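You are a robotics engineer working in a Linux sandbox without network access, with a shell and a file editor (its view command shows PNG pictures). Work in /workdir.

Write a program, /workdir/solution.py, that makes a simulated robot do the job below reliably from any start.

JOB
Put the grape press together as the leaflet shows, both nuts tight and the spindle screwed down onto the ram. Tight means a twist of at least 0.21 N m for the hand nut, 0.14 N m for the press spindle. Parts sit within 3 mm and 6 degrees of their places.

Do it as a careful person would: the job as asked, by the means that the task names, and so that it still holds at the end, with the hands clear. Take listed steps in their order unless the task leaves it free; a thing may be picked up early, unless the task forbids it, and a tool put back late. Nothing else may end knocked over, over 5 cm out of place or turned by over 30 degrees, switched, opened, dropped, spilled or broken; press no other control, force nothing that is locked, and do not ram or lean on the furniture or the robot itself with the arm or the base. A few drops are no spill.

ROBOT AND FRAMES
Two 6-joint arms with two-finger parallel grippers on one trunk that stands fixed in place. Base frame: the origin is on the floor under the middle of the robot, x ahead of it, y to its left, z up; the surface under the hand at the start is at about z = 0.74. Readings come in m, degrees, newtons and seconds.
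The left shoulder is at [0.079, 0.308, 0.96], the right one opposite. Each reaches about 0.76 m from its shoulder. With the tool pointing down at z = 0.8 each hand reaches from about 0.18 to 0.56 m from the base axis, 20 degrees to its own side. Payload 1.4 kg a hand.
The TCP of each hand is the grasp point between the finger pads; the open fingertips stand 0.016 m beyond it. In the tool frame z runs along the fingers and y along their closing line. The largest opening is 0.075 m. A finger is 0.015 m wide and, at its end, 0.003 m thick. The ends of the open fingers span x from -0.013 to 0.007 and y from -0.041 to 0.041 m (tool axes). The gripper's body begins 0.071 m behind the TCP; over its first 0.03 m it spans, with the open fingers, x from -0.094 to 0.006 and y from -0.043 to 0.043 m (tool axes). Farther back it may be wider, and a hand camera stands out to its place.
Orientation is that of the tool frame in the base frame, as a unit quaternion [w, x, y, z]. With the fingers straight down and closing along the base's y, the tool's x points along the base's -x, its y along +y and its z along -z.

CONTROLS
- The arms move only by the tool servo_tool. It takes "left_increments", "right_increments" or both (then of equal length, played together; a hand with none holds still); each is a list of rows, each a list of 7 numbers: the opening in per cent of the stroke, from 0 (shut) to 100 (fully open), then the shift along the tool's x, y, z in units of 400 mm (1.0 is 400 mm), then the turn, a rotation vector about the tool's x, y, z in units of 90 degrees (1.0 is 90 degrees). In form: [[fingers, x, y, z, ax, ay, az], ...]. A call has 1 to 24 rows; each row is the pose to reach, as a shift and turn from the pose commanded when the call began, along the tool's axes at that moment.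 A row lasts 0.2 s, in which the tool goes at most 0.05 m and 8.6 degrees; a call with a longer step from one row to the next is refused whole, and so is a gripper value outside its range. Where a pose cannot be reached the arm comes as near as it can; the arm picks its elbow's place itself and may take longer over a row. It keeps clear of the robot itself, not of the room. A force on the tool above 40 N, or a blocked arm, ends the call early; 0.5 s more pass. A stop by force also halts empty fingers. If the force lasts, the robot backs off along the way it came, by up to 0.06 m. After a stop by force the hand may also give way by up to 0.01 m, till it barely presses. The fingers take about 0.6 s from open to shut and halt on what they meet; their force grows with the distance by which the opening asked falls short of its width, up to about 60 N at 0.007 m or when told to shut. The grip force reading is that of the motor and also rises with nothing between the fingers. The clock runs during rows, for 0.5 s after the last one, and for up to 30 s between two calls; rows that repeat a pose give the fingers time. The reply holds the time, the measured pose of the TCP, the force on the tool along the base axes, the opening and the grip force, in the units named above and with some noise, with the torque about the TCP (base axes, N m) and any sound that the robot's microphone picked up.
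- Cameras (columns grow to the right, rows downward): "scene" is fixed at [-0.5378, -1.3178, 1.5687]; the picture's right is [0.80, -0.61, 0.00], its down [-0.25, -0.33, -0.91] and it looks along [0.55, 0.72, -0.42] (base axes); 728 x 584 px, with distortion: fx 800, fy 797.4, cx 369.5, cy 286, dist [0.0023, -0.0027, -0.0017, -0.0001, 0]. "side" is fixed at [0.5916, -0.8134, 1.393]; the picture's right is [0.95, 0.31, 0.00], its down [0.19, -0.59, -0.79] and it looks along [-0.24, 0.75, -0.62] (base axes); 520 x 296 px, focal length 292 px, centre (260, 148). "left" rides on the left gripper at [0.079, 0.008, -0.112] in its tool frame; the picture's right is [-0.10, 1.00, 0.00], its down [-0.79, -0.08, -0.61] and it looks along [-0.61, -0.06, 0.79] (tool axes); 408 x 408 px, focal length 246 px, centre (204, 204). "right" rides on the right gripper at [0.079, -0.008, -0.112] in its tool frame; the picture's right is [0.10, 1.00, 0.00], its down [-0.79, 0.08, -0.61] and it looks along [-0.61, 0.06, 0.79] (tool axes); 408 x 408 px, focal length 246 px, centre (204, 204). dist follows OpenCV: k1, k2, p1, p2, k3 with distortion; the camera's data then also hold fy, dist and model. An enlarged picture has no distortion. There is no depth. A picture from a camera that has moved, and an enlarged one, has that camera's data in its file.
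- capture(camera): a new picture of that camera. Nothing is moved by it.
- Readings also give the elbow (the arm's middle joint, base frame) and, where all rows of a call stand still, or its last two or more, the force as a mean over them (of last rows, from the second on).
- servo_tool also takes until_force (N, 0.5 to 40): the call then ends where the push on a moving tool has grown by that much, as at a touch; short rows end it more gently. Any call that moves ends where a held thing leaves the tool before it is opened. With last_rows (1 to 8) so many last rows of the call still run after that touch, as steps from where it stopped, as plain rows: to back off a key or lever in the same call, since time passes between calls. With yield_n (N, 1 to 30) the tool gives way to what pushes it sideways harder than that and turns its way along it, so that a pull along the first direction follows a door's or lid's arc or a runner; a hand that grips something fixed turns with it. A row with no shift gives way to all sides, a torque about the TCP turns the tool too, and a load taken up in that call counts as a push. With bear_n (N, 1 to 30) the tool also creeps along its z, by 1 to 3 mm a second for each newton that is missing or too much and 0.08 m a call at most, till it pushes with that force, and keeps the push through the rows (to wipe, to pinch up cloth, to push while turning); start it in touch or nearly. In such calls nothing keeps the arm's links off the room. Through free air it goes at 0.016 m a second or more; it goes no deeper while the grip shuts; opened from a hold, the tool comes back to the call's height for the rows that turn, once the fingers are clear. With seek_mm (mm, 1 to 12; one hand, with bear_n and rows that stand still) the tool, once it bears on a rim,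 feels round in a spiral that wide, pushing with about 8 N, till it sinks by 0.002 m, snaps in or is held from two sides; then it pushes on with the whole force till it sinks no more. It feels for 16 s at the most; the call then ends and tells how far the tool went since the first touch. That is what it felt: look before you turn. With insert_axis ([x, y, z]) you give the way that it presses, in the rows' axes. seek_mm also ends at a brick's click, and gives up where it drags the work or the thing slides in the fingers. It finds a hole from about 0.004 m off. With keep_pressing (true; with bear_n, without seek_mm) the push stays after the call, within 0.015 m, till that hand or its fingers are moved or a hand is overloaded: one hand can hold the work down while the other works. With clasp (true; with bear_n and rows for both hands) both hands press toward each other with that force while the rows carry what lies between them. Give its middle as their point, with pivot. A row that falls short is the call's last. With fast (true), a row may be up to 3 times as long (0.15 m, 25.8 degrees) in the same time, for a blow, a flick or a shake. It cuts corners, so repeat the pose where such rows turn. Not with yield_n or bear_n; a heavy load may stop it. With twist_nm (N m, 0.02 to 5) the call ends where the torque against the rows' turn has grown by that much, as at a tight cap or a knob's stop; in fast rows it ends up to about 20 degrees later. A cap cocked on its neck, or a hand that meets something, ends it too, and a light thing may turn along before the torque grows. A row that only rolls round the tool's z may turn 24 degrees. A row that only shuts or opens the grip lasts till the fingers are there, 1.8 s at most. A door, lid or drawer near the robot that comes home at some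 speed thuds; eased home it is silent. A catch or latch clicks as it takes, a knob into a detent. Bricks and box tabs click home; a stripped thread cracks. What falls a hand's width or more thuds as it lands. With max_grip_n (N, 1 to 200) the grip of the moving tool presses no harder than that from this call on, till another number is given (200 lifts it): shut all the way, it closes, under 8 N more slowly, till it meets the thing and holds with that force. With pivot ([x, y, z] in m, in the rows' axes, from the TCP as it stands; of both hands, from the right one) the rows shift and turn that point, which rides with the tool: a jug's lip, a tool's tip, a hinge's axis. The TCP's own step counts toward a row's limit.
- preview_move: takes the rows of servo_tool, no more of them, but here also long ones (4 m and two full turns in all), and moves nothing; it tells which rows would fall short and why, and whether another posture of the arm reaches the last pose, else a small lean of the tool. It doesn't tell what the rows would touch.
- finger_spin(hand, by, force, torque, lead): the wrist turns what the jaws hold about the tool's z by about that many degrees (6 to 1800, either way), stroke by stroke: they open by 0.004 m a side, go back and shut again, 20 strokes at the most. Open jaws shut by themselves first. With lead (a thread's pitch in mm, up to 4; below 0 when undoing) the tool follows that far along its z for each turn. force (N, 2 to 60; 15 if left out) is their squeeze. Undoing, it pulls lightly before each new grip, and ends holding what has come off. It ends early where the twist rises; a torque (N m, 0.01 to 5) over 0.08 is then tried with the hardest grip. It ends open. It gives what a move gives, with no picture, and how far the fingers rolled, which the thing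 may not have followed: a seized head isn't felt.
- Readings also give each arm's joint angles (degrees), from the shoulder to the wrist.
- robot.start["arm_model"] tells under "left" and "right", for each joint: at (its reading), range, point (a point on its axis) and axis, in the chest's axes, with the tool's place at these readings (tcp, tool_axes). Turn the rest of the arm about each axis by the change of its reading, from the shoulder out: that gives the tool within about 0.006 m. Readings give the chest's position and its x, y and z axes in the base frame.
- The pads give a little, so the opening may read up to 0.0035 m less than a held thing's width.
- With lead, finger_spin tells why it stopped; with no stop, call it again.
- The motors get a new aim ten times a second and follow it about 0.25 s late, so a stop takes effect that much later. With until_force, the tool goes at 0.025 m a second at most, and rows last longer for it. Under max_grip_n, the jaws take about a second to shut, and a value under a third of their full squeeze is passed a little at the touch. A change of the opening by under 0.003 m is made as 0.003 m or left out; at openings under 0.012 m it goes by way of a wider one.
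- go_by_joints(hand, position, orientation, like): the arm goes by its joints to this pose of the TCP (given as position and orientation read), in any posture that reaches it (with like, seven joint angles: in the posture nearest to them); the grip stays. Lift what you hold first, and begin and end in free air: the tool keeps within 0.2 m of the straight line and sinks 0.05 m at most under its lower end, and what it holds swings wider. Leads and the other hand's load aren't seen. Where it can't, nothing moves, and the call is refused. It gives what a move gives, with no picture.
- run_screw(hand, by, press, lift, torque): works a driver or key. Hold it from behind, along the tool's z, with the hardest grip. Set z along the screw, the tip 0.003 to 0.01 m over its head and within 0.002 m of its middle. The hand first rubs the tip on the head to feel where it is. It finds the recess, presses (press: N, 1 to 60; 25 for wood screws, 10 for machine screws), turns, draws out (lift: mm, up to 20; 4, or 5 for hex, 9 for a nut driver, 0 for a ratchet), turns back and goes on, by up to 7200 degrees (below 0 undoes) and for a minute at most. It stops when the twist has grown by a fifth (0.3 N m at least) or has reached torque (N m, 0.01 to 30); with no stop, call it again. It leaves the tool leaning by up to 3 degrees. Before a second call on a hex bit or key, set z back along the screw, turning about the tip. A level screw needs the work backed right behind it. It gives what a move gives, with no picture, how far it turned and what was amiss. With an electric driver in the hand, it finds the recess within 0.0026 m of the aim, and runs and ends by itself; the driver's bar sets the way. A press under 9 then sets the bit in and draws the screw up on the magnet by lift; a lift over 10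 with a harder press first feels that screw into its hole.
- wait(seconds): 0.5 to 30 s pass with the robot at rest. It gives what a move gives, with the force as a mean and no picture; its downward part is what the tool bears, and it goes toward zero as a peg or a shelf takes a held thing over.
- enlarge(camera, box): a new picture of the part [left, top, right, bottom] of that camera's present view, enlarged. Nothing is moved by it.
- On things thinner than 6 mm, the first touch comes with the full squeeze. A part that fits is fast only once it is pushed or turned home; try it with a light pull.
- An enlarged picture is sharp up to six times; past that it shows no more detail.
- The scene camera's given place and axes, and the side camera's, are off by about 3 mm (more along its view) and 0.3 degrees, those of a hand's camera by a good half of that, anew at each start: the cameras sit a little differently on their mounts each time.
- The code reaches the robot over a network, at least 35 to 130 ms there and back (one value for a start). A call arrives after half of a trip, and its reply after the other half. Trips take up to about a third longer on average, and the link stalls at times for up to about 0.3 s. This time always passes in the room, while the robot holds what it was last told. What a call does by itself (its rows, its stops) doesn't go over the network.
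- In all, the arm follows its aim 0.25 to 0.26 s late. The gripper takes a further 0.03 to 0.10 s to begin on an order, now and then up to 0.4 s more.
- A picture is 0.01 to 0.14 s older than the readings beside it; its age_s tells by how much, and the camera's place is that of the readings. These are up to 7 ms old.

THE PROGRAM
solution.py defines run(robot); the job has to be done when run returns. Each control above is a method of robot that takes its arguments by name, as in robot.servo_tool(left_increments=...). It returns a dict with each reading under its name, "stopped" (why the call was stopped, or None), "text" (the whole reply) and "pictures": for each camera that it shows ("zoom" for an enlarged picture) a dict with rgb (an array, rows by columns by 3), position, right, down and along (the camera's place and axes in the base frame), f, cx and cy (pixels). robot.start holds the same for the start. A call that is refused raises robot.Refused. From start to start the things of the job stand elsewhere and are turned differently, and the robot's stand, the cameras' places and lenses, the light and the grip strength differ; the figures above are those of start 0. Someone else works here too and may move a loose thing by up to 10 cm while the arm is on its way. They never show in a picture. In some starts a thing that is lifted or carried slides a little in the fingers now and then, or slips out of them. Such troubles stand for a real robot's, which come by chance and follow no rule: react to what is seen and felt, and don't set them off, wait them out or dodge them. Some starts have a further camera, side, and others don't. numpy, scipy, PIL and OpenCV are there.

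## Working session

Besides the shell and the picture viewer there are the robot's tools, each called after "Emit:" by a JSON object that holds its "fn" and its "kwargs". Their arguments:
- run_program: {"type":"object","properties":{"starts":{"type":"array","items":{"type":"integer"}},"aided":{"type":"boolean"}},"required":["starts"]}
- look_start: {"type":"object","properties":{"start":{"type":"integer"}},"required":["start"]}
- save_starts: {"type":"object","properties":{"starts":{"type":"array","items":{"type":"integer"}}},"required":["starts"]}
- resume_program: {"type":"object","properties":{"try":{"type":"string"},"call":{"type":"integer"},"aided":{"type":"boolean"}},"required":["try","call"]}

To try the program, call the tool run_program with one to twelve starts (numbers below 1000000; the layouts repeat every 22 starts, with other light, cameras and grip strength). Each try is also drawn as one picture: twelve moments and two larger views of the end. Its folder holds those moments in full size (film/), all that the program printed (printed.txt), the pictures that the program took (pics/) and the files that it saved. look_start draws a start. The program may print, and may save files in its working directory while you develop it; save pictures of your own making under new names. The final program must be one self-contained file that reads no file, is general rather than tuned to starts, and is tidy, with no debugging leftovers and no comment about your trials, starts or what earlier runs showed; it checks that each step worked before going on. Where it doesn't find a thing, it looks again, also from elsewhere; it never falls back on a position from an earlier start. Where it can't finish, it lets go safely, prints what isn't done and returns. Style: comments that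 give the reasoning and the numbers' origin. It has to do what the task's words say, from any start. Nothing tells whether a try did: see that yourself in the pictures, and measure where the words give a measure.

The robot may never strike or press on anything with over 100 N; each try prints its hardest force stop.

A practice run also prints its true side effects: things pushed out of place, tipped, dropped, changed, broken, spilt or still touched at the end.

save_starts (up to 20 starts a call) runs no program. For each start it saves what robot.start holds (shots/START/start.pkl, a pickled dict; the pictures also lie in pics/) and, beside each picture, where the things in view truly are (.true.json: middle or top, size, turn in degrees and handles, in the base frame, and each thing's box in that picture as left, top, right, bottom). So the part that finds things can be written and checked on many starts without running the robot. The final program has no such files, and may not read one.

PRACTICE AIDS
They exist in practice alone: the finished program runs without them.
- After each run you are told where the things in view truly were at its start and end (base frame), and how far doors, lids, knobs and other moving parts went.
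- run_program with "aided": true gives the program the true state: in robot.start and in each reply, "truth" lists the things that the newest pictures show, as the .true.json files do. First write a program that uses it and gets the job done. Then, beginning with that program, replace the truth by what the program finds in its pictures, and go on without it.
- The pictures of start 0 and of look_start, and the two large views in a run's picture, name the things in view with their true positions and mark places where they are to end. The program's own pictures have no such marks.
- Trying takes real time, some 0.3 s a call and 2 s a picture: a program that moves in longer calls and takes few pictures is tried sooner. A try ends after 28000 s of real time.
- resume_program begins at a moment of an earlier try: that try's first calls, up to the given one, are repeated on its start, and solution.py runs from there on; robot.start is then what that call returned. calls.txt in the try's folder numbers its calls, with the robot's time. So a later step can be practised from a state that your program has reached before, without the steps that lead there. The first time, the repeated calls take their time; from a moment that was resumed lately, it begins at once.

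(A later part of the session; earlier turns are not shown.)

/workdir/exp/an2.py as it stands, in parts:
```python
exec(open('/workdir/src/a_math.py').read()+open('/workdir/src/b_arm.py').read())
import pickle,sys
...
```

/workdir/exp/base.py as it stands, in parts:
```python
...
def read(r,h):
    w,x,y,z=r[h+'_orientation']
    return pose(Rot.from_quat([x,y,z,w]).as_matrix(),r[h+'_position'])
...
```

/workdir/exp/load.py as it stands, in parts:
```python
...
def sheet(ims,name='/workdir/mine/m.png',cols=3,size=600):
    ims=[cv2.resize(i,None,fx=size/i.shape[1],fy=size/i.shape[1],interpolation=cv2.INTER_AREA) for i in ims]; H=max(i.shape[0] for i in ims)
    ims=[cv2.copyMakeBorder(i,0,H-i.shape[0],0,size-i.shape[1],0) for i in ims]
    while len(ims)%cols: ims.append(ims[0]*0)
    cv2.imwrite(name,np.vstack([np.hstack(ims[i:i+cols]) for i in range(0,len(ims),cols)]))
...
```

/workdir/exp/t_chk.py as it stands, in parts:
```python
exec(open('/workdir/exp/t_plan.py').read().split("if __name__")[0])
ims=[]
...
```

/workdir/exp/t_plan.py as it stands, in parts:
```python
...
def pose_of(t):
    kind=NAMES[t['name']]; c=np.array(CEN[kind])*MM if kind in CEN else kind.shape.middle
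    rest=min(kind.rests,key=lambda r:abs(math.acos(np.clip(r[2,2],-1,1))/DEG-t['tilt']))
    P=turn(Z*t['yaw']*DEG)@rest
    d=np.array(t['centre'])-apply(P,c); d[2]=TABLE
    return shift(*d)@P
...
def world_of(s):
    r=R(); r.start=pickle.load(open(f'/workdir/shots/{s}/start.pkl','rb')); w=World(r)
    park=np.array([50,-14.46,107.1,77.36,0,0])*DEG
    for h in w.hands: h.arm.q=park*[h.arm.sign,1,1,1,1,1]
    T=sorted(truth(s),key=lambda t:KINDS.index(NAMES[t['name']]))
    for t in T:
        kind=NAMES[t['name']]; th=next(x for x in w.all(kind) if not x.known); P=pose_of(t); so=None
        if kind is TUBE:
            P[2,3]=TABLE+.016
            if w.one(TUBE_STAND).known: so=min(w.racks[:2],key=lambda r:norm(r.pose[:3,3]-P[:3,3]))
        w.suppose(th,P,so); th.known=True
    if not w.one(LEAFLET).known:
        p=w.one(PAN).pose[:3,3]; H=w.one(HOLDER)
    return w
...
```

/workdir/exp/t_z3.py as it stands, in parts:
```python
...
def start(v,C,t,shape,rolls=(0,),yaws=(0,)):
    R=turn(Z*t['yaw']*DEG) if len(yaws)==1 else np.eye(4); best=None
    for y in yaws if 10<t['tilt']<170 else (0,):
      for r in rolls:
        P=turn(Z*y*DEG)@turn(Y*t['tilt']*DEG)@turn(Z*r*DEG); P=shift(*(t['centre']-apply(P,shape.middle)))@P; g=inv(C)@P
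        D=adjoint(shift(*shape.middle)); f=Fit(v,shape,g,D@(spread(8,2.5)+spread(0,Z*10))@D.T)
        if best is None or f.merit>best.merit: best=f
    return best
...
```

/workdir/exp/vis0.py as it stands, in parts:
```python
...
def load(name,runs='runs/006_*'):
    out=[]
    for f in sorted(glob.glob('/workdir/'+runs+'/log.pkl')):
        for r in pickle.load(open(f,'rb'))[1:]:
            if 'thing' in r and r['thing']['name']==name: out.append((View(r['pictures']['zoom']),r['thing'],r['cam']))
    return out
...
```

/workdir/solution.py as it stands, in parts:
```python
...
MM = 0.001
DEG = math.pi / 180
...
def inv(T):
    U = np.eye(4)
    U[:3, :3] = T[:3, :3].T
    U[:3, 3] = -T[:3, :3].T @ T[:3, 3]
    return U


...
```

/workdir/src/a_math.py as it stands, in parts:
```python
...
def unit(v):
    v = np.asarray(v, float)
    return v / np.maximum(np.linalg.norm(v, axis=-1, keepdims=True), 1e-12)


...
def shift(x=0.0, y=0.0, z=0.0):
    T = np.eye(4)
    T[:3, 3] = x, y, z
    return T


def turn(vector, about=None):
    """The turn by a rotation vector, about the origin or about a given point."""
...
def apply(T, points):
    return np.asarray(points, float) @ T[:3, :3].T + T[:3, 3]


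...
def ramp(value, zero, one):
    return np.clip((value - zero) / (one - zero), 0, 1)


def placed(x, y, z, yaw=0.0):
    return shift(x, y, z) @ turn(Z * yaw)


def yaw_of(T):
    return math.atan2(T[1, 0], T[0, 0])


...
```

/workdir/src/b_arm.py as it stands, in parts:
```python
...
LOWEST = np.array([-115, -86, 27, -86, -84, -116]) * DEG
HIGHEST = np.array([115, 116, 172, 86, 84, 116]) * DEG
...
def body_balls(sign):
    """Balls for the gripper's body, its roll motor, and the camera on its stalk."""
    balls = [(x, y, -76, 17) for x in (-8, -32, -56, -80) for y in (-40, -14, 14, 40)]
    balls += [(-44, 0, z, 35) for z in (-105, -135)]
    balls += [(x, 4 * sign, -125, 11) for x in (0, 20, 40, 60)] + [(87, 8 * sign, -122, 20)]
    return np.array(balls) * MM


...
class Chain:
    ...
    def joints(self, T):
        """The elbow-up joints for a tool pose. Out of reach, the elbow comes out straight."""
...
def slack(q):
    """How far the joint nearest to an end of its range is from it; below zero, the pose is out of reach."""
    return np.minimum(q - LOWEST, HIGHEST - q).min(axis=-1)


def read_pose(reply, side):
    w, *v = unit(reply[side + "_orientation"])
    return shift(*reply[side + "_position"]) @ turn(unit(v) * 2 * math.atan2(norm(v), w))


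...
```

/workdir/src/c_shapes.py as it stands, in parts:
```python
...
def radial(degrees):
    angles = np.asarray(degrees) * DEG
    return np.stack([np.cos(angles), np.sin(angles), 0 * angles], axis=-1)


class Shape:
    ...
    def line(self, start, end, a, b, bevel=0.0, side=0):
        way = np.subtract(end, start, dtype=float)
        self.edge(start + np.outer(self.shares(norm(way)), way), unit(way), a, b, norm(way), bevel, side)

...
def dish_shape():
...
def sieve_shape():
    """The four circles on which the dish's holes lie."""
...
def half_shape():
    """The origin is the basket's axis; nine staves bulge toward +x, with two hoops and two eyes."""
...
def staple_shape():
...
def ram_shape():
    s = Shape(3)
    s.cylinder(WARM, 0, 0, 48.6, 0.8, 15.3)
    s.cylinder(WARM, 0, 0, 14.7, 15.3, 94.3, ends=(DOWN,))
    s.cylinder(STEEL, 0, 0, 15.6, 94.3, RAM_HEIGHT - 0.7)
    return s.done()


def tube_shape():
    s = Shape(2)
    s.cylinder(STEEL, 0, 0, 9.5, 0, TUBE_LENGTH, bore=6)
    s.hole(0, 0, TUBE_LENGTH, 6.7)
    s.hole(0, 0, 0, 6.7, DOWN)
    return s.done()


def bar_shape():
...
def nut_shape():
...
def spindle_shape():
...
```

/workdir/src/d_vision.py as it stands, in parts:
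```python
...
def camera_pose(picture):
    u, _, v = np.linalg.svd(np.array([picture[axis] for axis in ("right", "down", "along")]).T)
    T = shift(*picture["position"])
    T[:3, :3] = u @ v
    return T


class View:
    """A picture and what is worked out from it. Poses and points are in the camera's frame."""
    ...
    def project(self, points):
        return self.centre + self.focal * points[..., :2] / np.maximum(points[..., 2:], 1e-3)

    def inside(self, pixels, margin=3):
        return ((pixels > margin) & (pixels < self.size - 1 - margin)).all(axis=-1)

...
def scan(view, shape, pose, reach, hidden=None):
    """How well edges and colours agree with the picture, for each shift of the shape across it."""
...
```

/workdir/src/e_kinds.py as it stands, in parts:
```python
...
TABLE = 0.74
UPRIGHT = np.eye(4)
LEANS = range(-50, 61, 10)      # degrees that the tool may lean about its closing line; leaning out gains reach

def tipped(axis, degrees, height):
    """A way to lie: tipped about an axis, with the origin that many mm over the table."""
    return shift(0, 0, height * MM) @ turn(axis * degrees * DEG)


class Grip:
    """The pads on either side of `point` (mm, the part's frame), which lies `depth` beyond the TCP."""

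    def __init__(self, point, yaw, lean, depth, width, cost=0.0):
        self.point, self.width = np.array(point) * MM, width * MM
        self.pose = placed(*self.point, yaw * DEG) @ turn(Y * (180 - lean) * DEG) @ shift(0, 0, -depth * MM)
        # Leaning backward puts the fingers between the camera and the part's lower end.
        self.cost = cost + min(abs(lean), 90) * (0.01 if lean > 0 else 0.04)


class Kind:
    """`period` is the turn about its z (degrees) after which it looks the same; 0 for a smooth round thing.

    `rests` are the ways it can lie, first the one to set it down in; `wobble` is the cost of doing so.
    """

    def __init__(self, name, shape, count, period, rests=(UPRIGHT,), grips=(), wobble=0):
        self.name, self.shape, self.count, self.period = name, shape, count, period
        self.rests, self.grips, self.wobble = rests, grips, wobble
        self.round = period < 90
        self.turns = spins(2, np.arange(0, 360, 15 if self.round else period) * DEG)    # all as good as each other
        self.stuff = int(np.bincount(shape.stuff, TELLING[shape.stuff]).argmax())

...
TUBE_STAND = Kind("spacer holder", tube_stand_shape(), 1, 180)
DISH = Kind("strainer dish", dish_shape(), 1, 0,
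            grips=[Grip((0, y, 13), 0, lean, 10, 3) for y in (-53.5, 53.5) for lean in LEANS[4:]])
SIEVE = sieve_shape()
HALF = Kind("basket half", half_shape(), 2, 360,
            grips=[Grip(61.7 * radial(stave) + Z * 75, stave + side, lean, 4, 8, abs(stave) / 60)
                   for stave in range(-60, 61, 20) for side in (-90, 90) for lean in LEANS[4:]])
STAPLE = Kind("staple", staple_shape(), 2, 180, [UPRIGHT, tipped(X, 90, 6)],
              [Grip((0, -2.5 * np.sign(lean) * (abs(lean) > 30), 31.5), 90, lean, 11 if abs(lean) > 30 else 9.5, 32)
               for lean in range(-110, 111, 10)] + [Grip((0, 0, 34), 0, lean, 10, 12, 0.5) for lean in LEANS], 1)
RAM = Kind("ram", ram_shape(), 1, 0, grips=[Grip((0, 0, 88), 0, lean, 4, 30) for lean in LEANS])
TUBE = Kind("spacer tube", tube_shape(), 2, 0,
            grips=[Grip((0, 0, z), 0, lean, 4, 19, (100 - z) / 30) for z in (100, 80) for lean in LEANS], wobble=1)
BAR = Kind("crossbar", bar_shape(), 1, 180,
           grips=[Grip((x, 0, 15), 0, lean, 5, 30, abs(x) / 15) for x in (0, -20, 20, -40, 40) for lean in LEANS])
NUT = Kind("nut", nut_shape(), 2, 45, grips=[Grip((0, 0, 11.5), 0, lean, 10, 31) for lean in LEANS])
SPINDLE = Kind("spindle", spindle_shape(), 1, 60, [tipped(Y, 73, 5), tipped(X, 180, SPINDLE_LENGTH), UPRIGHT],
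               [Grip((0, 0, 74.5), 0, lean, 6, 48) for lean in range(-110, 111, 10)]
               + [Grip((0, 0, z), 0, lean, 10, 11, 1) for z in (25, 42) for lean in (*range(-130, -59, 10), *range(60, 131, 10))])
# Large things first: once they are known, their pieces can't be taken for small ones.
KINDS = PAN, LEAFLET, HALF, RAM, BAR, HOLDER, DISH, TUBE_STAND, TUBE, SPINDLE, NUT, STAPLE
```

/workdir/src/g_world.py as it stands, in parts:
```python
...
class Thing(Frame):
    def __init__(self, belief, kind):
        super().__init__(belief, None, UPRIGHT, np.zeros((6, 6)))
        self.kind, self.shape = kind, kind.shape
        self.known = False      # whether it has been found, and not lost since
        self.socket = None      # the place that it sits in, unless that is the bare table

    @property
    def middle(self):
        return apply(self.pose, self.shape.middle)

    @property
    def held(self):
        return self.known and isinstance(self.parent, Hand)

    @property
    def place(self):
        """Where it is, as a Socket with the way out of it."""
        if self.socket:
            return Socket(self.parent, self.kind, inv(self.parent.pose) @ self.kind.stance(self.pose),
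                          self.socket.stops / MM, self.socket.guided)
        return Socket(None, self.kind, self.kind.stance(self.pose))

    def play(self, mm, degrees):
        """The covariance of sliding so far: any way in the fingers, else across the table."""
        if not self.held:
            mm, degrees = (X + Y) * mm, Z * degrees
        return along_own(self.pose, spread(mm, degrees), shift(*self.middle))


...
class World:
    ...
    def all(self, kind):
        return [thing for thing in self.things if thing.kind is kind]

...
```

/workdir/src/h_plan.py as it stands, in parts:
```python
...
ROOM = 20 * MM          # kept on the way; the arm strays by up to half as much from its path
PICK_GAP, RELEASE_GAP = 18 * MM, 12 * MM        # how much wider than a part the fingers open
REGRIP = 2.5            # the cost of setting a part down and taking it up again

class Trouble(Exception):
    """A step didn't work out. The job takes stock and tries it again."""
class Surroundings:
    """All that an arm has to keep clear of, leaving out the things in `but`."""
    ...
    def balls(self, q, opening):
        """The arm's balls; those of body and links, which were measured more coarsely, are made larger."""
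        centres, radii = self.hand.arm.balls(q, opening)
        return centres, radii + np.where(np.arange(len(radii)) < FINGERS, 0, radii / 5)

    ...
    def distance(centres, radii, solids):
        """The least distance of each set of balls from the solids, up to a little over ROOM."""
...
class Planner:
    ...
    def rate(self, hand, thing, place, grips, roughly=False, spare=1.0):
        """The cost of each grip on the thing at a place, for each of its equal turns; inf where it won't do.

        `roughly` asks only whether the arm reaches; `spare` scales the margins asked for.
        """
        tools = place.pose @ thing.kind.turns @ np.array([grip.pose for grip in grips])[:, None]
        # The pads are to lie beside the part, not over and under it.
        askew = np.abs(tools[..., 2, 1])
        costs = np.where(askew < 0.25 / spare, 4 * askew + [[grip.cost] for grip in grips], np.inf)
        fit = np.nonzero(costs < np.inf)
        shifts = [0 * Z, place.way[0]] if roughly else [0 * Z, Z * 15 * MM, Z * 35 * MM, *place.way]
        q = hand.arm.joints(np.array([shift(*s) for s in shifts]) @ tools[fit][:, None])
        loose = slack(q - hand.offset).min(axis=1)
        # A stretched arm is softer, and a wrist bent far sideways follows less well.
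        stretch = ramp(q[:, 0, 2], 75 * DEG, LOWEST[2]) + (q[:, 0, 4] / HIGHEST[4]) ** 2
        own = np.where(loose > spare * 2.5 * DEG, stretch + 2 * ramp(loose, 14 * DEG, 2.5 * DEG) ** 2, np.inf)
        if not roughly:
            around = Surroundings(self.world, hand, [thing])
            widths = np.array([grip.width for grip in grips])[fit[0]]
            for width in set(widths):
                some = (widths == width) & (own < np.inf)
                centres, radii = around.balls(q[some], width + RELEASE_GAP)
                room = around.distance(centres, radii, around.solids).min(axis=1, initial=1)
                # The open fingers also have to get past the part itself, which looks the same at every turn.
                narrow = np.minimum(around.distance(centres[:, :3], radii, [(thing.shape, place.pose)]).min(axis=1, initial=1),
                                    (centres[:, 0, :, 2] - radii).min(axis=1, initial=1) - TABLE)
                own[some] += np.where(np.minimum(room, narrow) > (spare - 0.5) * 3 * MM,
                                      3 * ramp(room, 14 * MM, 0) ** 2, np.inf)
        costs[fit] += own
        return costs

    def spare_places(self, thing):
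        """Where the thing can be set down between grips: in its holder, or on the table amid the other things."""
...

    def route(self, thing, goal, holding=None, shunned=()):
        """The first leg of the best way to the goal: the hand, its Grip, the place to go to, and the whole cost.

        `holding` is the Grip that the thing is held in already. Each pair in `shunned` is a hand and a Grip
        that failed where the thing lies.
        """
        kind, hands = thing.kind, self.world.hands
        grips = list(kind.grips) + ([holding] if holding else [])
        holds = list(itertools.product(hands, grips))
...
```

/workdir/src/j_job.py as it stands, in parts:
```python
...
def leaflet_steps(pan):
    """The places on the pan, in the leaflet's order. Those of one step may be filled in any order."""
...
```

View /workdir/mine/m.png

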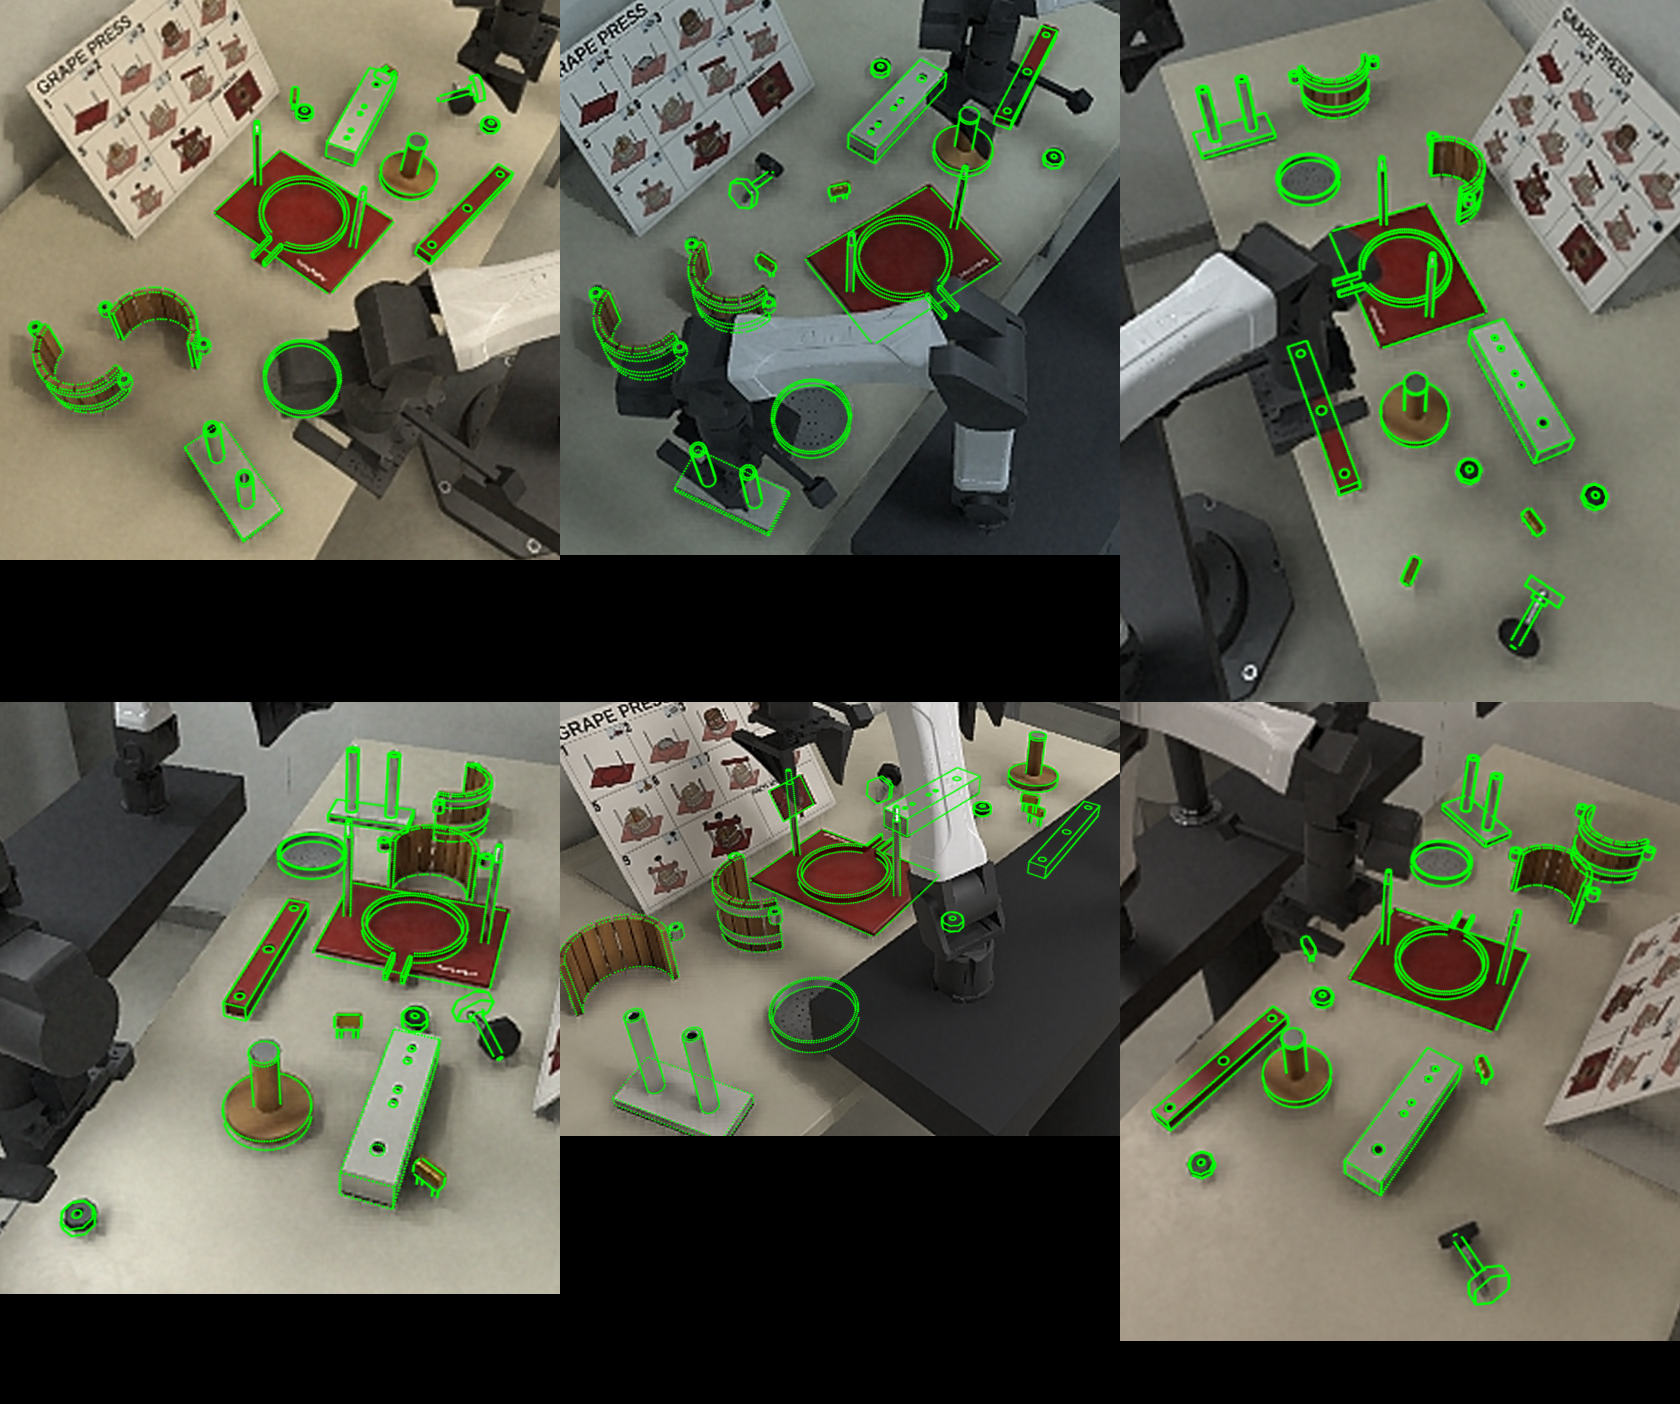

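```bash
cd /workdir; export OMP_NUM_THREADS=1 OPENBLAS_NUM_THREADS=1; python3 - <<'E'
s=open('exp/t_plan.py').read()
s=s.replace("P=pose_of(t); so=None","""P=pose_of(t); so=None
        if 45<t['tilt']<120:
            V=[(View.of(p),camera_pose(p)) for k in (s,s+22) for c,p in pickle.load(open(f'/workdir/shots/{k}/start.pkl','rb'))['pictures'].items() if c in('side','scene')]
            def sc(Q): return sum((lambda e,c:(e+c).max())(*scan(v,kind.shape,inv(C)@Q,3)) for v,C in V)
            P=max((pose_of(dict(t,yaw=y)) for y in range(0,360,6)),key=sc)""")
open('exp/t_plan.py','w').write(s)

s=open('src/e_kinds.py').read()
a=s.index('class Grip'); b=s.index('class Kind')
s=s[:a]+'''class Grip:
    """A pose of the tool in a part's frame, with the part's width there. A `makeshift` one won't do at the press."""

    def __init__(self, pose, width, cost=0.0, makeshift=False):
        self.pose, self.width, self.cost, self.makeshift = pose, width, cost, makeshift


def grips(point, yaw, leans, depth, width, cost=0.0, cant=0):
    """Grips with the pads on either side of `point` (mm), which lies `depth` beyond the TCP.

    The tool leans about its closing line, which gains reach, and may be canted about its x.
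    """
    def pose(lean):
        aslant = turn(Y * (180 - lean) * DEG) @ turn(X * cant * DEG)
        return placed(*np.array(point) * MM, yaw * DEG) @ aslant @ shift(0, 0, -depth * MM)

    # Leaning backward puts the fingers between the camera and the part's lower end.
    return [Grip(pose(lean), width * MM, cost + min(abs(lean), 90) * (0.01 if lean > 0 else 0.04), cant != 0)
            for lean in leans]


'''+s[b:]
a=s.index('DISH = Kind'); b=s.index('# Large things first')
s=s[:a]+'''DISH = Kind("strainer dish", dish_shape(), 1, 0,
            grips=[g for y in (-53.5, 53.5) for g in grips((0, y, 13), 0, LEANS[4:], 10, 3)])
SIEVE = sieve_shape()
HALF = Kind("basket half", half_shape(), 2, 360,
            grips=[g for stave in range(-60, 61, 20) for side in (-90, 90)
                   for g in grips(61.7 * radial(stave) + Z * 75, stave + side, LEANS[4:], 4, 8, abs(stave) / 60)]
            + [g for y in (-71, 71) for yaw in (0, 180) for g in grips((EYE_X, y, 72), yaw, LEANS[6:], 6, 29, 4)])
STAPLE = Kind("staple", staple_shape(), 2, 180, [UPRIGHT, tipped(X, 90, 6)],
              grips((0, 0, 31.5), 90, range(-30, 31, 10), 9.5, 32) + grips((0, 0, 34), 0, LEANS, 10, 12, 0.5)
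              + [g for side in (-1, 1) for g in grips((0, -2.5 * side, 31.5), 90, side * np.arange(40, 131, 10), 11, 32)], 1)
RAM = Kind("ram", ram_shape(), 1, 0, grips=grips((0, 0, 88), 0, LEANS, 4, 30))
TUBE = Kind("spacer tube", tube_shape(), 2, 0,
            grips=grips((0, 0, 100), 0, LEANS, 4, 19) + grips((0, 0, 80), 0, LEANS, 4, 19, 0.7), wobble=1)
BAR = Kind("crossbar", bar_shape(), 1, 180,
           grips=[g for x in (0, -20, 20, -40, 40, -60, 60) for g in grips((x, 0, 15), 0, LEANS, 5, 30, abs(x) / 15)]
           + [g for x in (0, -30, 30) for cant in (-25, -15, 15, 25)
              for g in grips((x, 0, 16), 0, (0, 20), 11, 35, 2 + abs(x) / 15 + abs(cant) / 10, cant)])
NUT = Kind("nut", nut_shape(), 2, 45, grips=grips((0, 0, 11.5), 0, LEANS, 10, 31))
SPINDLE = Kind("spindle", spindle_shape(), 1, 60, [tipped(Y, 73, 5), tipped(X, 180, SPINDLE_LENGTH), UPRIGHT],
               grips((0, 0, 74.5), 0, range(-110, 131, 10), 6, 48)
               + [g for z in (25, 42) for side in (-1, 1) for g in grips((0, 0, z), 0, side * np.arange(50, 141, 10), 10, 11, 1)])
'''+s[b:]
s=s.replace('LEANS = range(-50, 61, 10)      # degrees that the tool may lean about its closing line; leaning out gains reach','LEANS = range(-50, 71, 10)')
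open('src/e_kinds.py','w').write(s)

s=open('src/h_plan.py').read()
a=s.index('        # The pads are to lie'); b=s.index('        costs[fit] += own')
s=s[:a]+'''        # The pads are to lie beside the part, not over and under it.
        askew = np.abs(tools[..., 2, 1])
        costs = np.array([[np.inf if grip.makeshift and place.owner else grip.cost] for grip in grips]) + 4 * askew
        costs[askew > 0.6] = np.inf
        fit = np.nonzero(costs < np.inf)
        # The empty hand comes and goes along its fingers, the part along the place's way.
        poses = [tools[fit] @ shift(0, 0, -back) for back in ((0,) if roughly else (0, 0.4 * REACH_IN, REACH_IN))]
        poses += [shift(*stop) @ tools[fit] for stop in place.way[:1 if roughly else None]]
        q = hand.arm.joints(np.stack(poses, axis=1))
        loose = slack(q - hand.offset).min(axis=1)
        # A stretched arm is softer, and a wrist bent far sideways follows less well.
        stretch = ramp(q[:, 0, 2], 75 * DEG, LOWEST[2]) + (q[:, 0, 4] / HIGHEST[4]) ** 2
        own = np.where(loose > spare * 2.5 * DEG, stretch + 2 * ramp(loose, 14 * DEG, 2.5 * DEG) ** 2, np.inf)
        if not roughly:
            around = Surroundings(self.world, hand, [thing])
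            widths = np.array([grip.width for grip in grips])[fit[0]]
            for width in set(widths):
                some = (widths == width) & (own < np.inf)
                centres, radii = around.balls(q[some], width + RELEASE_GAP)
                room = around.distance(centres, radii, around.solids).min(axis=1, initial=1)
                # The open fingers also have to get past the part itself, which looks the same at every turn.
                itself = around.distance(centres[:, :3], radii, [(thing.shape, place.pose)]).min(axis=1, initial=1)
                table = (centres[:, 0, :, 2] - radii).min(axis=1, initial=1) - TABLE
                own[some] += np.where(np.minimum.reduce([room, itself, table]) > (spare - 0.5) * 3 * MM,
                                      3 * ramp(room, 14 * MM, 0) ** 2, np.inf)
'''+s[b:]
s=s.replace('REGRIP = 2.5 ','REACH_IN = 35 * MM      # from this far back the fingers go in straight\nREGRIP = 2.5 ')
open('src/h_plan.py','w').write(s)
E
(python3 exp/t_plan.py 2 3 4 5 9 > /tmp/p1 2>&1 &  python3 exp/t_plan.py 10 12 13 14 16 7 > /tmp/p2 2>&1; wait); cat /tmp/p1 /tmp/p2
```

```text
2 4s DIS:l0/1.7 HAL:l40/4.9>l0 HAL:l50/2.8 STA:FAIL STA:r60/4.5 RAM:l30/0.6 TUB:l50/2.2 TUB:l30/0.8 CRO:l30/0.7 NUT:r50/7.1>l50 NUT:l40/0.8 SPI:r60/1.6 
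3 11s DIS:l10/1.8 HAL:l30/5.8>l50 HAL:l50/7.0>l20 STA:l30/5.0 STA:r20/8.2>l40 RAM:l40/0.8 TUB:l30/0.8 TUB:l40/1.0 CRO:l30/1.2 NUT:l30/0.8 NUT:l30/0.8 SPI:r120/8.3>l50 
4 5s DIS:l0/1.7 HAL:l50/4.3>r0 HAL:l40/2.2 STA:l0/2.3 STA:l20/4.8 RAM:r10/0.2 TUB:l30/0.8 TUB:l30/0.8 CRO:r10/0.3 NUT:r40/0.8 NUT:r0/0.0 SPI:r50/4.1 
5 13s DIS:l10/2.1 HAL:l50/9.9 HAL:l50/7.1>l40 STA:l50/4.6 STA:r20/8.4>l40 RAM:l40/0.9 TUB:l40/1.0 TUB:l50/1.2 CRO:FAIL NUT:l50/1.9 NUT:r50/1.3 SPI:r-20/5.3>l40 
9 14s DIS:l0/1.7 HAL:l50/2.0 HAL:l40/4.2>l0 STA:r30/9.1>l0 STA:l10/2.6 RAM:l30/0.6 TUB:l30/0.8 TUB:l40/1.0 CRO:l10/0.2 NUT:l50/1.0 NUT:l30/0.8 SPI:l100/9.6>l50 
10 5s DIS:l0/1.7 HAL:l0/1.1 HAL:l50/2.0 STA:r30/4.6 STA:r30/4.8 RAM:r20/0.6 TUB:l30/0.8 TUB:l30/0.8 CRO:r0/11.8>l10 NUT:r40/0.9 NUT:r-10/2.3 SPI:r90/4.4 
12 6s DIS:l0/1.7 HAL:l0/1.9 HAL:l0/2.0 STA:l40/3.2 STA:l30/3.2 RAM:r40/0.8 TUB:l30/0.8 TUB:l30/0.8 CRO:r0/17.3>l0 NUT:l-30/3.1 NUT:l30/0.7 SPI:r70/2.6 
13 6s DIS:l0/1.7 HAL:l20/2.6 HAL:l20/4.9>r50 STA:l40/4.1 STA:r40/3.3 RAM:r20/0.5 TUB:l40/1.0 TUB:l30/0.8 CRO:r20/0.7 NUT:l40/0.8 NUT:r10/0.2 SPI:r-40/5.3 
14 6s DIS:l0/1.8 HAL:l40/7.1>r40 HAL:l50/2.1 STA:r0/2.3 STA:r10/2.6 RAM:r0/0.2 TUB:l30/0.8 TUB:l50/1.2 CRO:r10/0.2 NUT:r40/1.2 NUT:r50/1.1 SPI:l-30/6.4 
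16 4s DIS:l0/1.7 HAL:l50/2.0 HAL:l0/0.7 STA:r20/2.9 STA:r0/7.7>l0 RAM:l40/0.8 TUB:l30/0.8 TUB:l40/1.5 CRO:r50/9.5 NUT:r30/1.0 NUT:r50/1.5 SPI:r40/1.0 
7 5s DIS:l0/1.7 HAL:l0/2.0 HAL:l0/0.7 STA:r30/8.3>r0 STA:r40/3.3 RAM:r20/0.4 TUB:l30/0.8 TUB:l30/0.8 CRO:r20/0.9 NUT:r0/0.2 NUT:r40/0.8 SPI:r90/2.6 
```

```bash
cd /workdir; export OMP_NUM_THREADS=1 OPENBLAS_NUM_THREADS=1; cat > exp/t_5.py <<'E'
exec(open('/workdir/exp/t_plan.py').read().split("if __name__")[0])
for s in (5,3,1,19):
  w=world_of(s); pan=w.one(PAN); goal=leaflet_steps(pan)[5][0]; print(s,pan.pose[:2,3],yaw_of(pan.pose)/DEG)
  for h in w.hands:
    for x in (0,20,40,60,80):
        o=[]
        for cant in (0,4,8):
            best=(-999,)
            for sx in(-x,x):
              for c in(-cant,cant):
                for lean in range(0,56,5):
                    g=grips((sx,0,15),0,[lean],5,30,0,c)[0]
                    for S in BAR.turns:
                        T=shift(*goal.way[0])@goal.pose@S@g.pose
                        d=0
                        while d<.2 and slack(h.arm.joints(shift(*-unit((T[:3,3]-h.arm.base)*[1,1,0])*(d-.05))@T))<2.5*DEG: d+=.002
                        best=max(best,(round((.05-d)*1000),lean))
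            o.append(best)
        if o[-1][0]>-60: print('  ',h.arm.side,x,o)
E
python3 exp/t_5.py
cat > exp/t_cam.py <<'E'
exec(open('/workdir/exp/load.py').read())
c=[]
for s in list(range(20))+list(range(22,42)):
    st=pickle.load(open(f'/workdir/shots/{s}/start.pkl','rb'))
    for cam in('scene','side'):
        if cam not in st['pictures']: continue
        p=st['pictures'][cam]; v=View.of(p)
        for side in('left','right'):
            T=inv(camera_pose(p))@read_pose(st,side); P=apply(T,[.087,.008*(1 if side=='left' else -1),-.122]); u=v.project(P)
            if v.inside(u,25): c.append((v.focal/P[2],s,cam,side))
c.sort(reverse=True); ims=[]
for sc,s,cam,side in c[:12]:
    st=pickle.load(open(f'/workdir/shots/{s}/start.pkl','rb')); p=st['pictures'][cam]; T=inv(camera_pose(p))@read_pose(st,side); v=View.of(p)
    u=v.project(apply(T,[.06,0,-.122])); w=int(sc*.075); x,y=np.maximum((u-w).astype(int),0); v=View(v.rgb[y:y+2*w,x:x+2*w],v.focal,v.centre-[x,y]); k=400/(2*w)
    im=cv2.resize(np.clip(255*(v.rgb/255)**.6,0,255).astype('u1')[...,::-1],None,fx=k,fy=k,interpolation=cv2.INTER_CUBIC)
    C=inv(camera_pose(p))@camera_pose(st['pictures'][side]); K=np.array(list(itertools.product((-.012,.012),(-.012,.012),(-.025,-.001))))
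    for a,b in itertools.combinations(K,2):
        if (a!=b).sum()==1: cv2.line(im,*[tuple(((v.project(apply(C,x))+.5)*k).astype(int)) for x in(a,b)],(0,255,0),1)
    ims.append(im)
sheet(ims,cols=6,size=260)
E
python3 exp/t_cam.py
```

```text
5 [0.58 0.15] -91.0
   left 0 [(-22, 55), (2, 55), (26, 55)]
   left 20 [(-18, 55), (6, 55), (28, 55)]
   left 40 [(-16, 55), (8, 55), (28, 55)]
   left 60 [(-14, 55), (8, 55), (30, 55)]
   left 80 [(-14, 55), (8, 55), (28, 55)]
   right 0 [(-66, 55), (-52, 55), (-38, 55)]
   right 20 [(-58, 55), (-42, 55), (-26, 55)]
   right 40 [(-48, 55), (-32, 55), (-18, 55)]
   right 60 [(-40, 55), (-24, 55), (-8, 55)]
   right 80 [(-32, 55), (-16, 55), (0, 55)]
3 [0.52 0.13] -90.0
   left 0 [(50, 55), (50, 55), (50, 55)]
   left 20 [(50, 55), (50, 55), (50, 55)]
   left 40 [(50, 55), (50, 55), (50, 55)]
   left 60 [(50, 55), (50, 55), (50, 55)]
   left 80 [(50, 55), (50, 55), (50, 55)]
   right 0 [(-2, 55), (12, 55), (26, 55)]
   right 20 [(8, 55), (22, 55), (36, 55)]
   right 40 [(16, 55), (32, 55), (46, 55)]
   right 60 [(24, 55), (42, 55), (50, 55)]
   right 80 [(32, 55), (50, 55), (50, 55)]
1 [0.43 0.2 ] -80.0
   left 0 [(50, 55), (50, 55), (50, 55)]
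   left 20 [(50, 55), (50, 55), (50, 55)]
   left 40 [(50, 55), (50, 55), (50, 55)]
   left 60 [(50, 55), (50, 55), (50, 55)]
   left 80 [(50, 55), (50, 55), (50, 55)]
   right 0 [(8, 55), (22, 55), (36, 55)]
   right 20 [(18, 55), (32, 55), (46, 55)]
   right 40 [(26, 55), (42, 55), (50, 55)]
   right 60 [(34, 55), (50, 55), (50, 55)]
   right 80 [(42, 55), (50, 55), (50, 55)]
19 [ 0.49 -0.02] -92.0
   left 0 [(50, 55), (50, 55), (50, 55)]
   left 20 [(50, 55), (50, 55), (50, 55)]
   left 40 [(50, 55), (50, 55), (50, 55)]
   left 60 [(50, 55), (50, 55), (50, 55)]
   left 80 [(50, 55), (50, 55), (50, 55)]
   right 0 [(50, 55), (50, 55), (50, 55)]
   right 20 [(50, 55), (50, 55), (50, 55)]
   right 40 [(50, 55), (50, 55), (50, 55)]
   right 60 [(50, 55), (50, 55), (50, 55)]
   right 80 [(50, 55), (50, 55), (50, 55)]
```

View /workdir/mine/m.png

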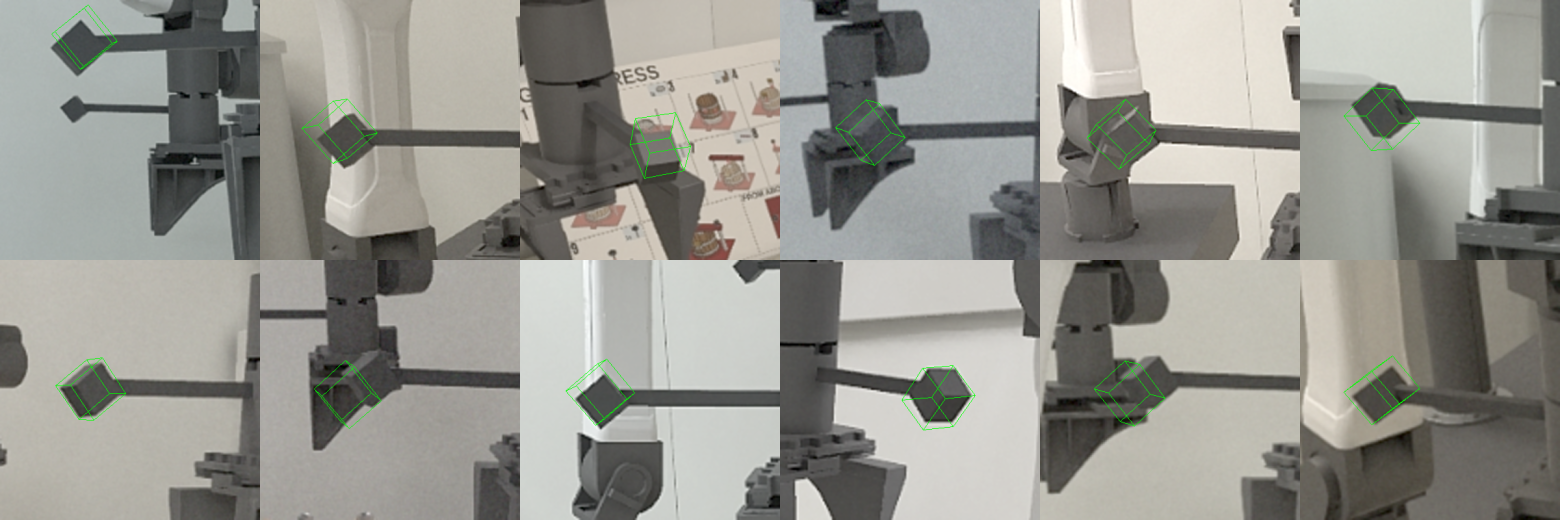

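```bash
cd /workdir; export OMP_NUM_THREADS=1 OPENBLAS_NUM_THREADS=1; python3 - <<'E'
s=open('src/b_arm.py').read()
s=s.replace("balls += [(x, 4 * sign, -125, 11) for x in (0, 20, 40, 60)] + [(87, 8 * sign, -122, 20)]","balls += [(x, 4 * sign, -123, 7) for x in range(0, 71, 14)] + [(86, 8 * sign, -121, 14)]")
open('src/b_arm.py','w').write(s)

s=open('src/e_kinds.py').read()
a=s.index('class Grip'); b=s.index('class Kind')
s=s[:a]+'''class Grip:
    """A pose of the tool in a part's frame, with the part's width there."""

    def __init__(self, pose, width, cost=0.0, square=None):
        self.pose, self.width, self.cost, self.square = pose, width, cost, square or self

    @cached_property
    def makeshifts(self):
        """The same grip a little askew or shallower, for tight spots. Shutting the fingers squares the part up."""
        grips = []
        for tip, cant, twist, back in itertools.product((0, 5), (0, -12, 12, -22, 22), (0, -15, 15, -30, 30), (0, 3)):
            askew = turn(Z * twist * DEG) @ turn(np.array([cant, -tip, 0]) * DEG, Z * 8 * MM)
            back += abs(cant) * DEG * self.width / MM / 3
            grips.append(Grip(self.pose @ askew @ shift(0, 0, -back * MM), self.width + (abs(cant) + abs(twist) / 2) / 8 * MM,
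                              self.cost + (abs(cant) + abs(twist)) / 8 + back / 4, self))
        return grips


def grips(point, yaw, leans, depth, width, cost=0.0):
    """Grips with the pads on either side of `point` (mm), which lies `depth` beyond the TCP.

    The tool leans about its closing line, which gains reach. Leaning backward costs more: it puts the
    fingers between the camera and the part's lower end.
    """
    return [Grip(placed(*np.array(point) * MM, yaw * DEG) @ turn(Y * (180 - lean) * DEG) @ shift(0, 0, -depth * MM),
                 width * MM, cost + min(abs(lean), 90) * (0.01 if lean > 0 else 0.04)) for lean in leans]


'''+s[b:]
s=s.replace(''' for g in grips((x, 0, 15), 0, LEANS, 5, 30, abs(x) / 15)]
           + [g for x in (0, -30, 30) for cant in (-25, -15, 15, 25)
              for g in grips((x, 0, 16), 0, (0, 20), 11, 35, 2 + abs(x) / 15 + abs(cant) / 10, cant)])''',''' for g in grips((x, 0, 15), 0, LEANS, 5, 30, abs(x) / 15)])''')
open('src/e_kinds.py','w').write(s)

s=open('src/h_plan.py').read()
s=s.replace("PICK_GAP, RELEASE_GAP = 18 * MM, 12 * MM        # how much wider than a part the fingers open","GAP = 12 * MM           # how much wider than a part the fingers open").replace('RELEASE_GAP','GAP')
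s=s.replace("costs = np.array([[np.inf if grip.makeshift and place.owner else grip.cost] for grip in grips]) + 4 * askew\n        costs[askew > 0.6] = np.inf","costs = np.where(askew < 0.6, 4 * askew + [[grip.cost] for grip in grips], np.inf)")
a=s.index('    def route(')
s=s[:a]+'''    def takes(self, thing, shunned):
        """For each hand and grip: the cost of taking the thing where it is, and the Grip to go in with."""
        place, grips, found = thing.place, thing.kind.grips, []
        for hand in self.world.hands:
            found += zip(self.rate(hand, thing, place, grips).min(axis=1), grips)
        if min(cost for cost, _ in found) > 4:
            for k, (hand, grip) in enumerate(itertools.product(self.world.hands, grips)):
                costs = self.rate(hand, thing, place, grip.makeshifts, spare=0.6).min(axis=1) + 1
                if costs.min() < found[k][0]:
                    found[k] = costs.min(), grip.makeshifts[costs.argmin()]
        return [(cost + 4 * shunned.count((hand, grip.square)), grip)
                for (cost, grip), hand in zip(found, np.repeat(self.world.hands, len(grips)))]

    def route(self, thing, goal, shunned=()):
        """The first leg of the best way to the goal: the hand, its Grip, the place to go to, and the whole cost.

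        Each pair in `shunned` is a hand and a Grip that have failed on this thing.
        """
        kind, hands = thing.kind, self.world.hands
        holds = list(itertools.product(hands, kind.grips))
        if thing.held:
            first = [(np.inf, None)] * len(holds) + [(0, thing.grip)]
            holds.append((thing.parent, thing.grip))
        else:
            first = self.takes(thing, list(shunned))

        def row(place, roughly):
            costs = [self.rate(hand, thing, place, kind.grips, roughly).min(axis=1) for hand in hands]
            if thing.held:
                # A part that is in the hand already is worth narrower margins.
                costs.append(self.rate(thing.parent, thing, place, [holds[-1][1]], roughly, 0.4).min(axis=1))
            return np.concatenate(costs) + (place is not goal) * (REGRIP + kind.wobble * (place.owner is None)) / 2

        taking = np.array([cost for cost, _ in first])
        places, costs = [goal], row(goal, False)[None]
        if (taking + costs[0]).min() > taking.min() + costs[0].min() + REGRIP or np.isinf(taking + costs[0]).all():
            places += self.spare_places(thing)
            costs = np.array([costs[0]] + [row(place, True) for place in places[1:]])
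        # Places are checked for room only once the best way leads through them.
        checked = np.arange(len(places)) == 0
        while True:
            onward, steps = np.where(np.arange(len(places)) == 0, 0, np.inf), []
            for _ in range(3):
                totals = costs + onward[:, None]
                by_hold = totals.min(axis=0)
                steps.append((totals.argmin(axis=0), (costs + by_hold).argmin(axis=1)))
                onward[1:] = (costs + by_hold).min(axis=1)[1:]
            hold, total = (taking + by_hold).argmin(), (taking + by_hold).min()
            if total == np.inf:
                raise Trouble(f"no hand gets the {kind.name} to its place")
            way = [steps[-1][0][hold]]
            for next_place, next_hold in steps[-2::-1]:
                way.append(next_place[next_hold[way[-1]]] if way[-1] else 0)
            if checked[way].all():
                return holds[hold][0], first[hold][1], places[way[0]], total
            for k in way:
                if not checked[k]:
                    costs[k], checked[k] = row(places[k], False), True
            # The longer the search, the more an unchecked place has to promise.
            costs[~checked] += 0.01
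'''
open('src/h_plan.py','w').write(s)

s=open('src/g_world.py').read()
s=s.replace('''    def play(self, mm, degrees):''','''    @property
    def grip(self):
        """The Grip that it is truly held in, with a round thing's roll taken out."""
        pose = inv(self.local)
        roll = math.atan2(pose[0, 1], pose[1, 1]) * self.kind.round
        return Grip(turn(Z * roll) @ pose, self.parent.arm.opening)

    def play(self, mm, degrees):''')
open('src/g_world.py','w').write(s)
E
(python3 exp/t_plan.py 2 3 5 9 > /tmp/p1 2>&1 &  python3 exp/t_plan.py 10 12 14 16 > /tmp/p2 2>&1; wait); cat /tmp/p1 /tmp/p2
```

```text
2 4s DIS:l0/1.7 HAL:l40/4.9>l0 HAL:l50/2.8 STA:FAIL STA:r60/3.5 RAM:l30/0.6 TUB:l50/1.2 TUB:l30/0.8 CRO:l30/0.7 NUT:r50/5.7>l50 NUT:l40/0.8 SPI:r60/1.6 
3 8s DIS:l10/1.8 HAL:l30/5.8>l50 HAL:l50/7.0>l20 STA:l30/2.9 STA:r20/6.2>l40 RAM:l40/0.8 TUB:l30/0.8 TUB:l40/1.0 CRO:l30/1.2 NUT:l30/0.8 NUT:l30/0.8 SPI:r120/8.3>l50 
5 12s DIS:l10/2.1 HAL:l56/6.9 HAL:l50/7.2>l40 STA:l60/2.9 STA:r20/6.4>l40 RAM:l40/0.9 TUB:l40/1.0 TUB:l50/1.2 CRO:FAIL NUT:l50/1.9 NUT:r50/1.3 SPI:r-20/5.3>l40 
9 12s DIS:l0/1.7 HAL:l50/2.0 HAL:l40/4.2>l0 STA:r30/7.1>l0 STA:l10/1.6 RAM:l30/0.6 TUB:l30/0.8 TUB:l40/1.0 CRO:l10/0.2 NUT:l50/1.0 NUT:l30/0.8 SPI:l95/8.0 
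10 15s DIS:l0/1.7 HAL:l0/1.1 HAL:l50/2.0 STA:r30/3.1 STA:r30/3.8 RAM:r20/0.6 TUB:l30/0.8 TUB:l30/0.8 CRO:l25/4.4 NUT:r40/0.9 NUT:r-10/2.3 SPI:r90/4.4 
12 15s DIS:l0/1.7 HAL:l0/1.9 HAL:l0/2.0 STA:l40/2.2 STA:l30/2.2 RAM:r40/0.8 TUB:l30/0.8 TUB:l30/0.8 CRO:l16/8.1 NUT:l-30/3.1 NUT:l30/0.7 SPI:r70/2.6 
14 5s DIS:l0/1.8 HAL:l40/7.1>r40 HAL:l50/2.1 STA:r0/1.3 STA:r10/1.6 RAM:r0/0.2 TUB:l30/0.8 TUB:l50/1.2 CRO:r10/0.2 NUT:r40/1.2 NUT:r50/1.1 SPI:r-20/5.8 
16 14s DIS:l0/1.7 HAL:l50/2.0 HAL:l0/0.7 STA:r20/1.9 STA:r0/5.7>l0 RAM:l40/0.8 TUB:l30/0.8 TUB:l50/1.4 CRO:r41/5.3 NUT:r30/1.0 NUT:r50/1.5 SPI:r40/1.0 
```

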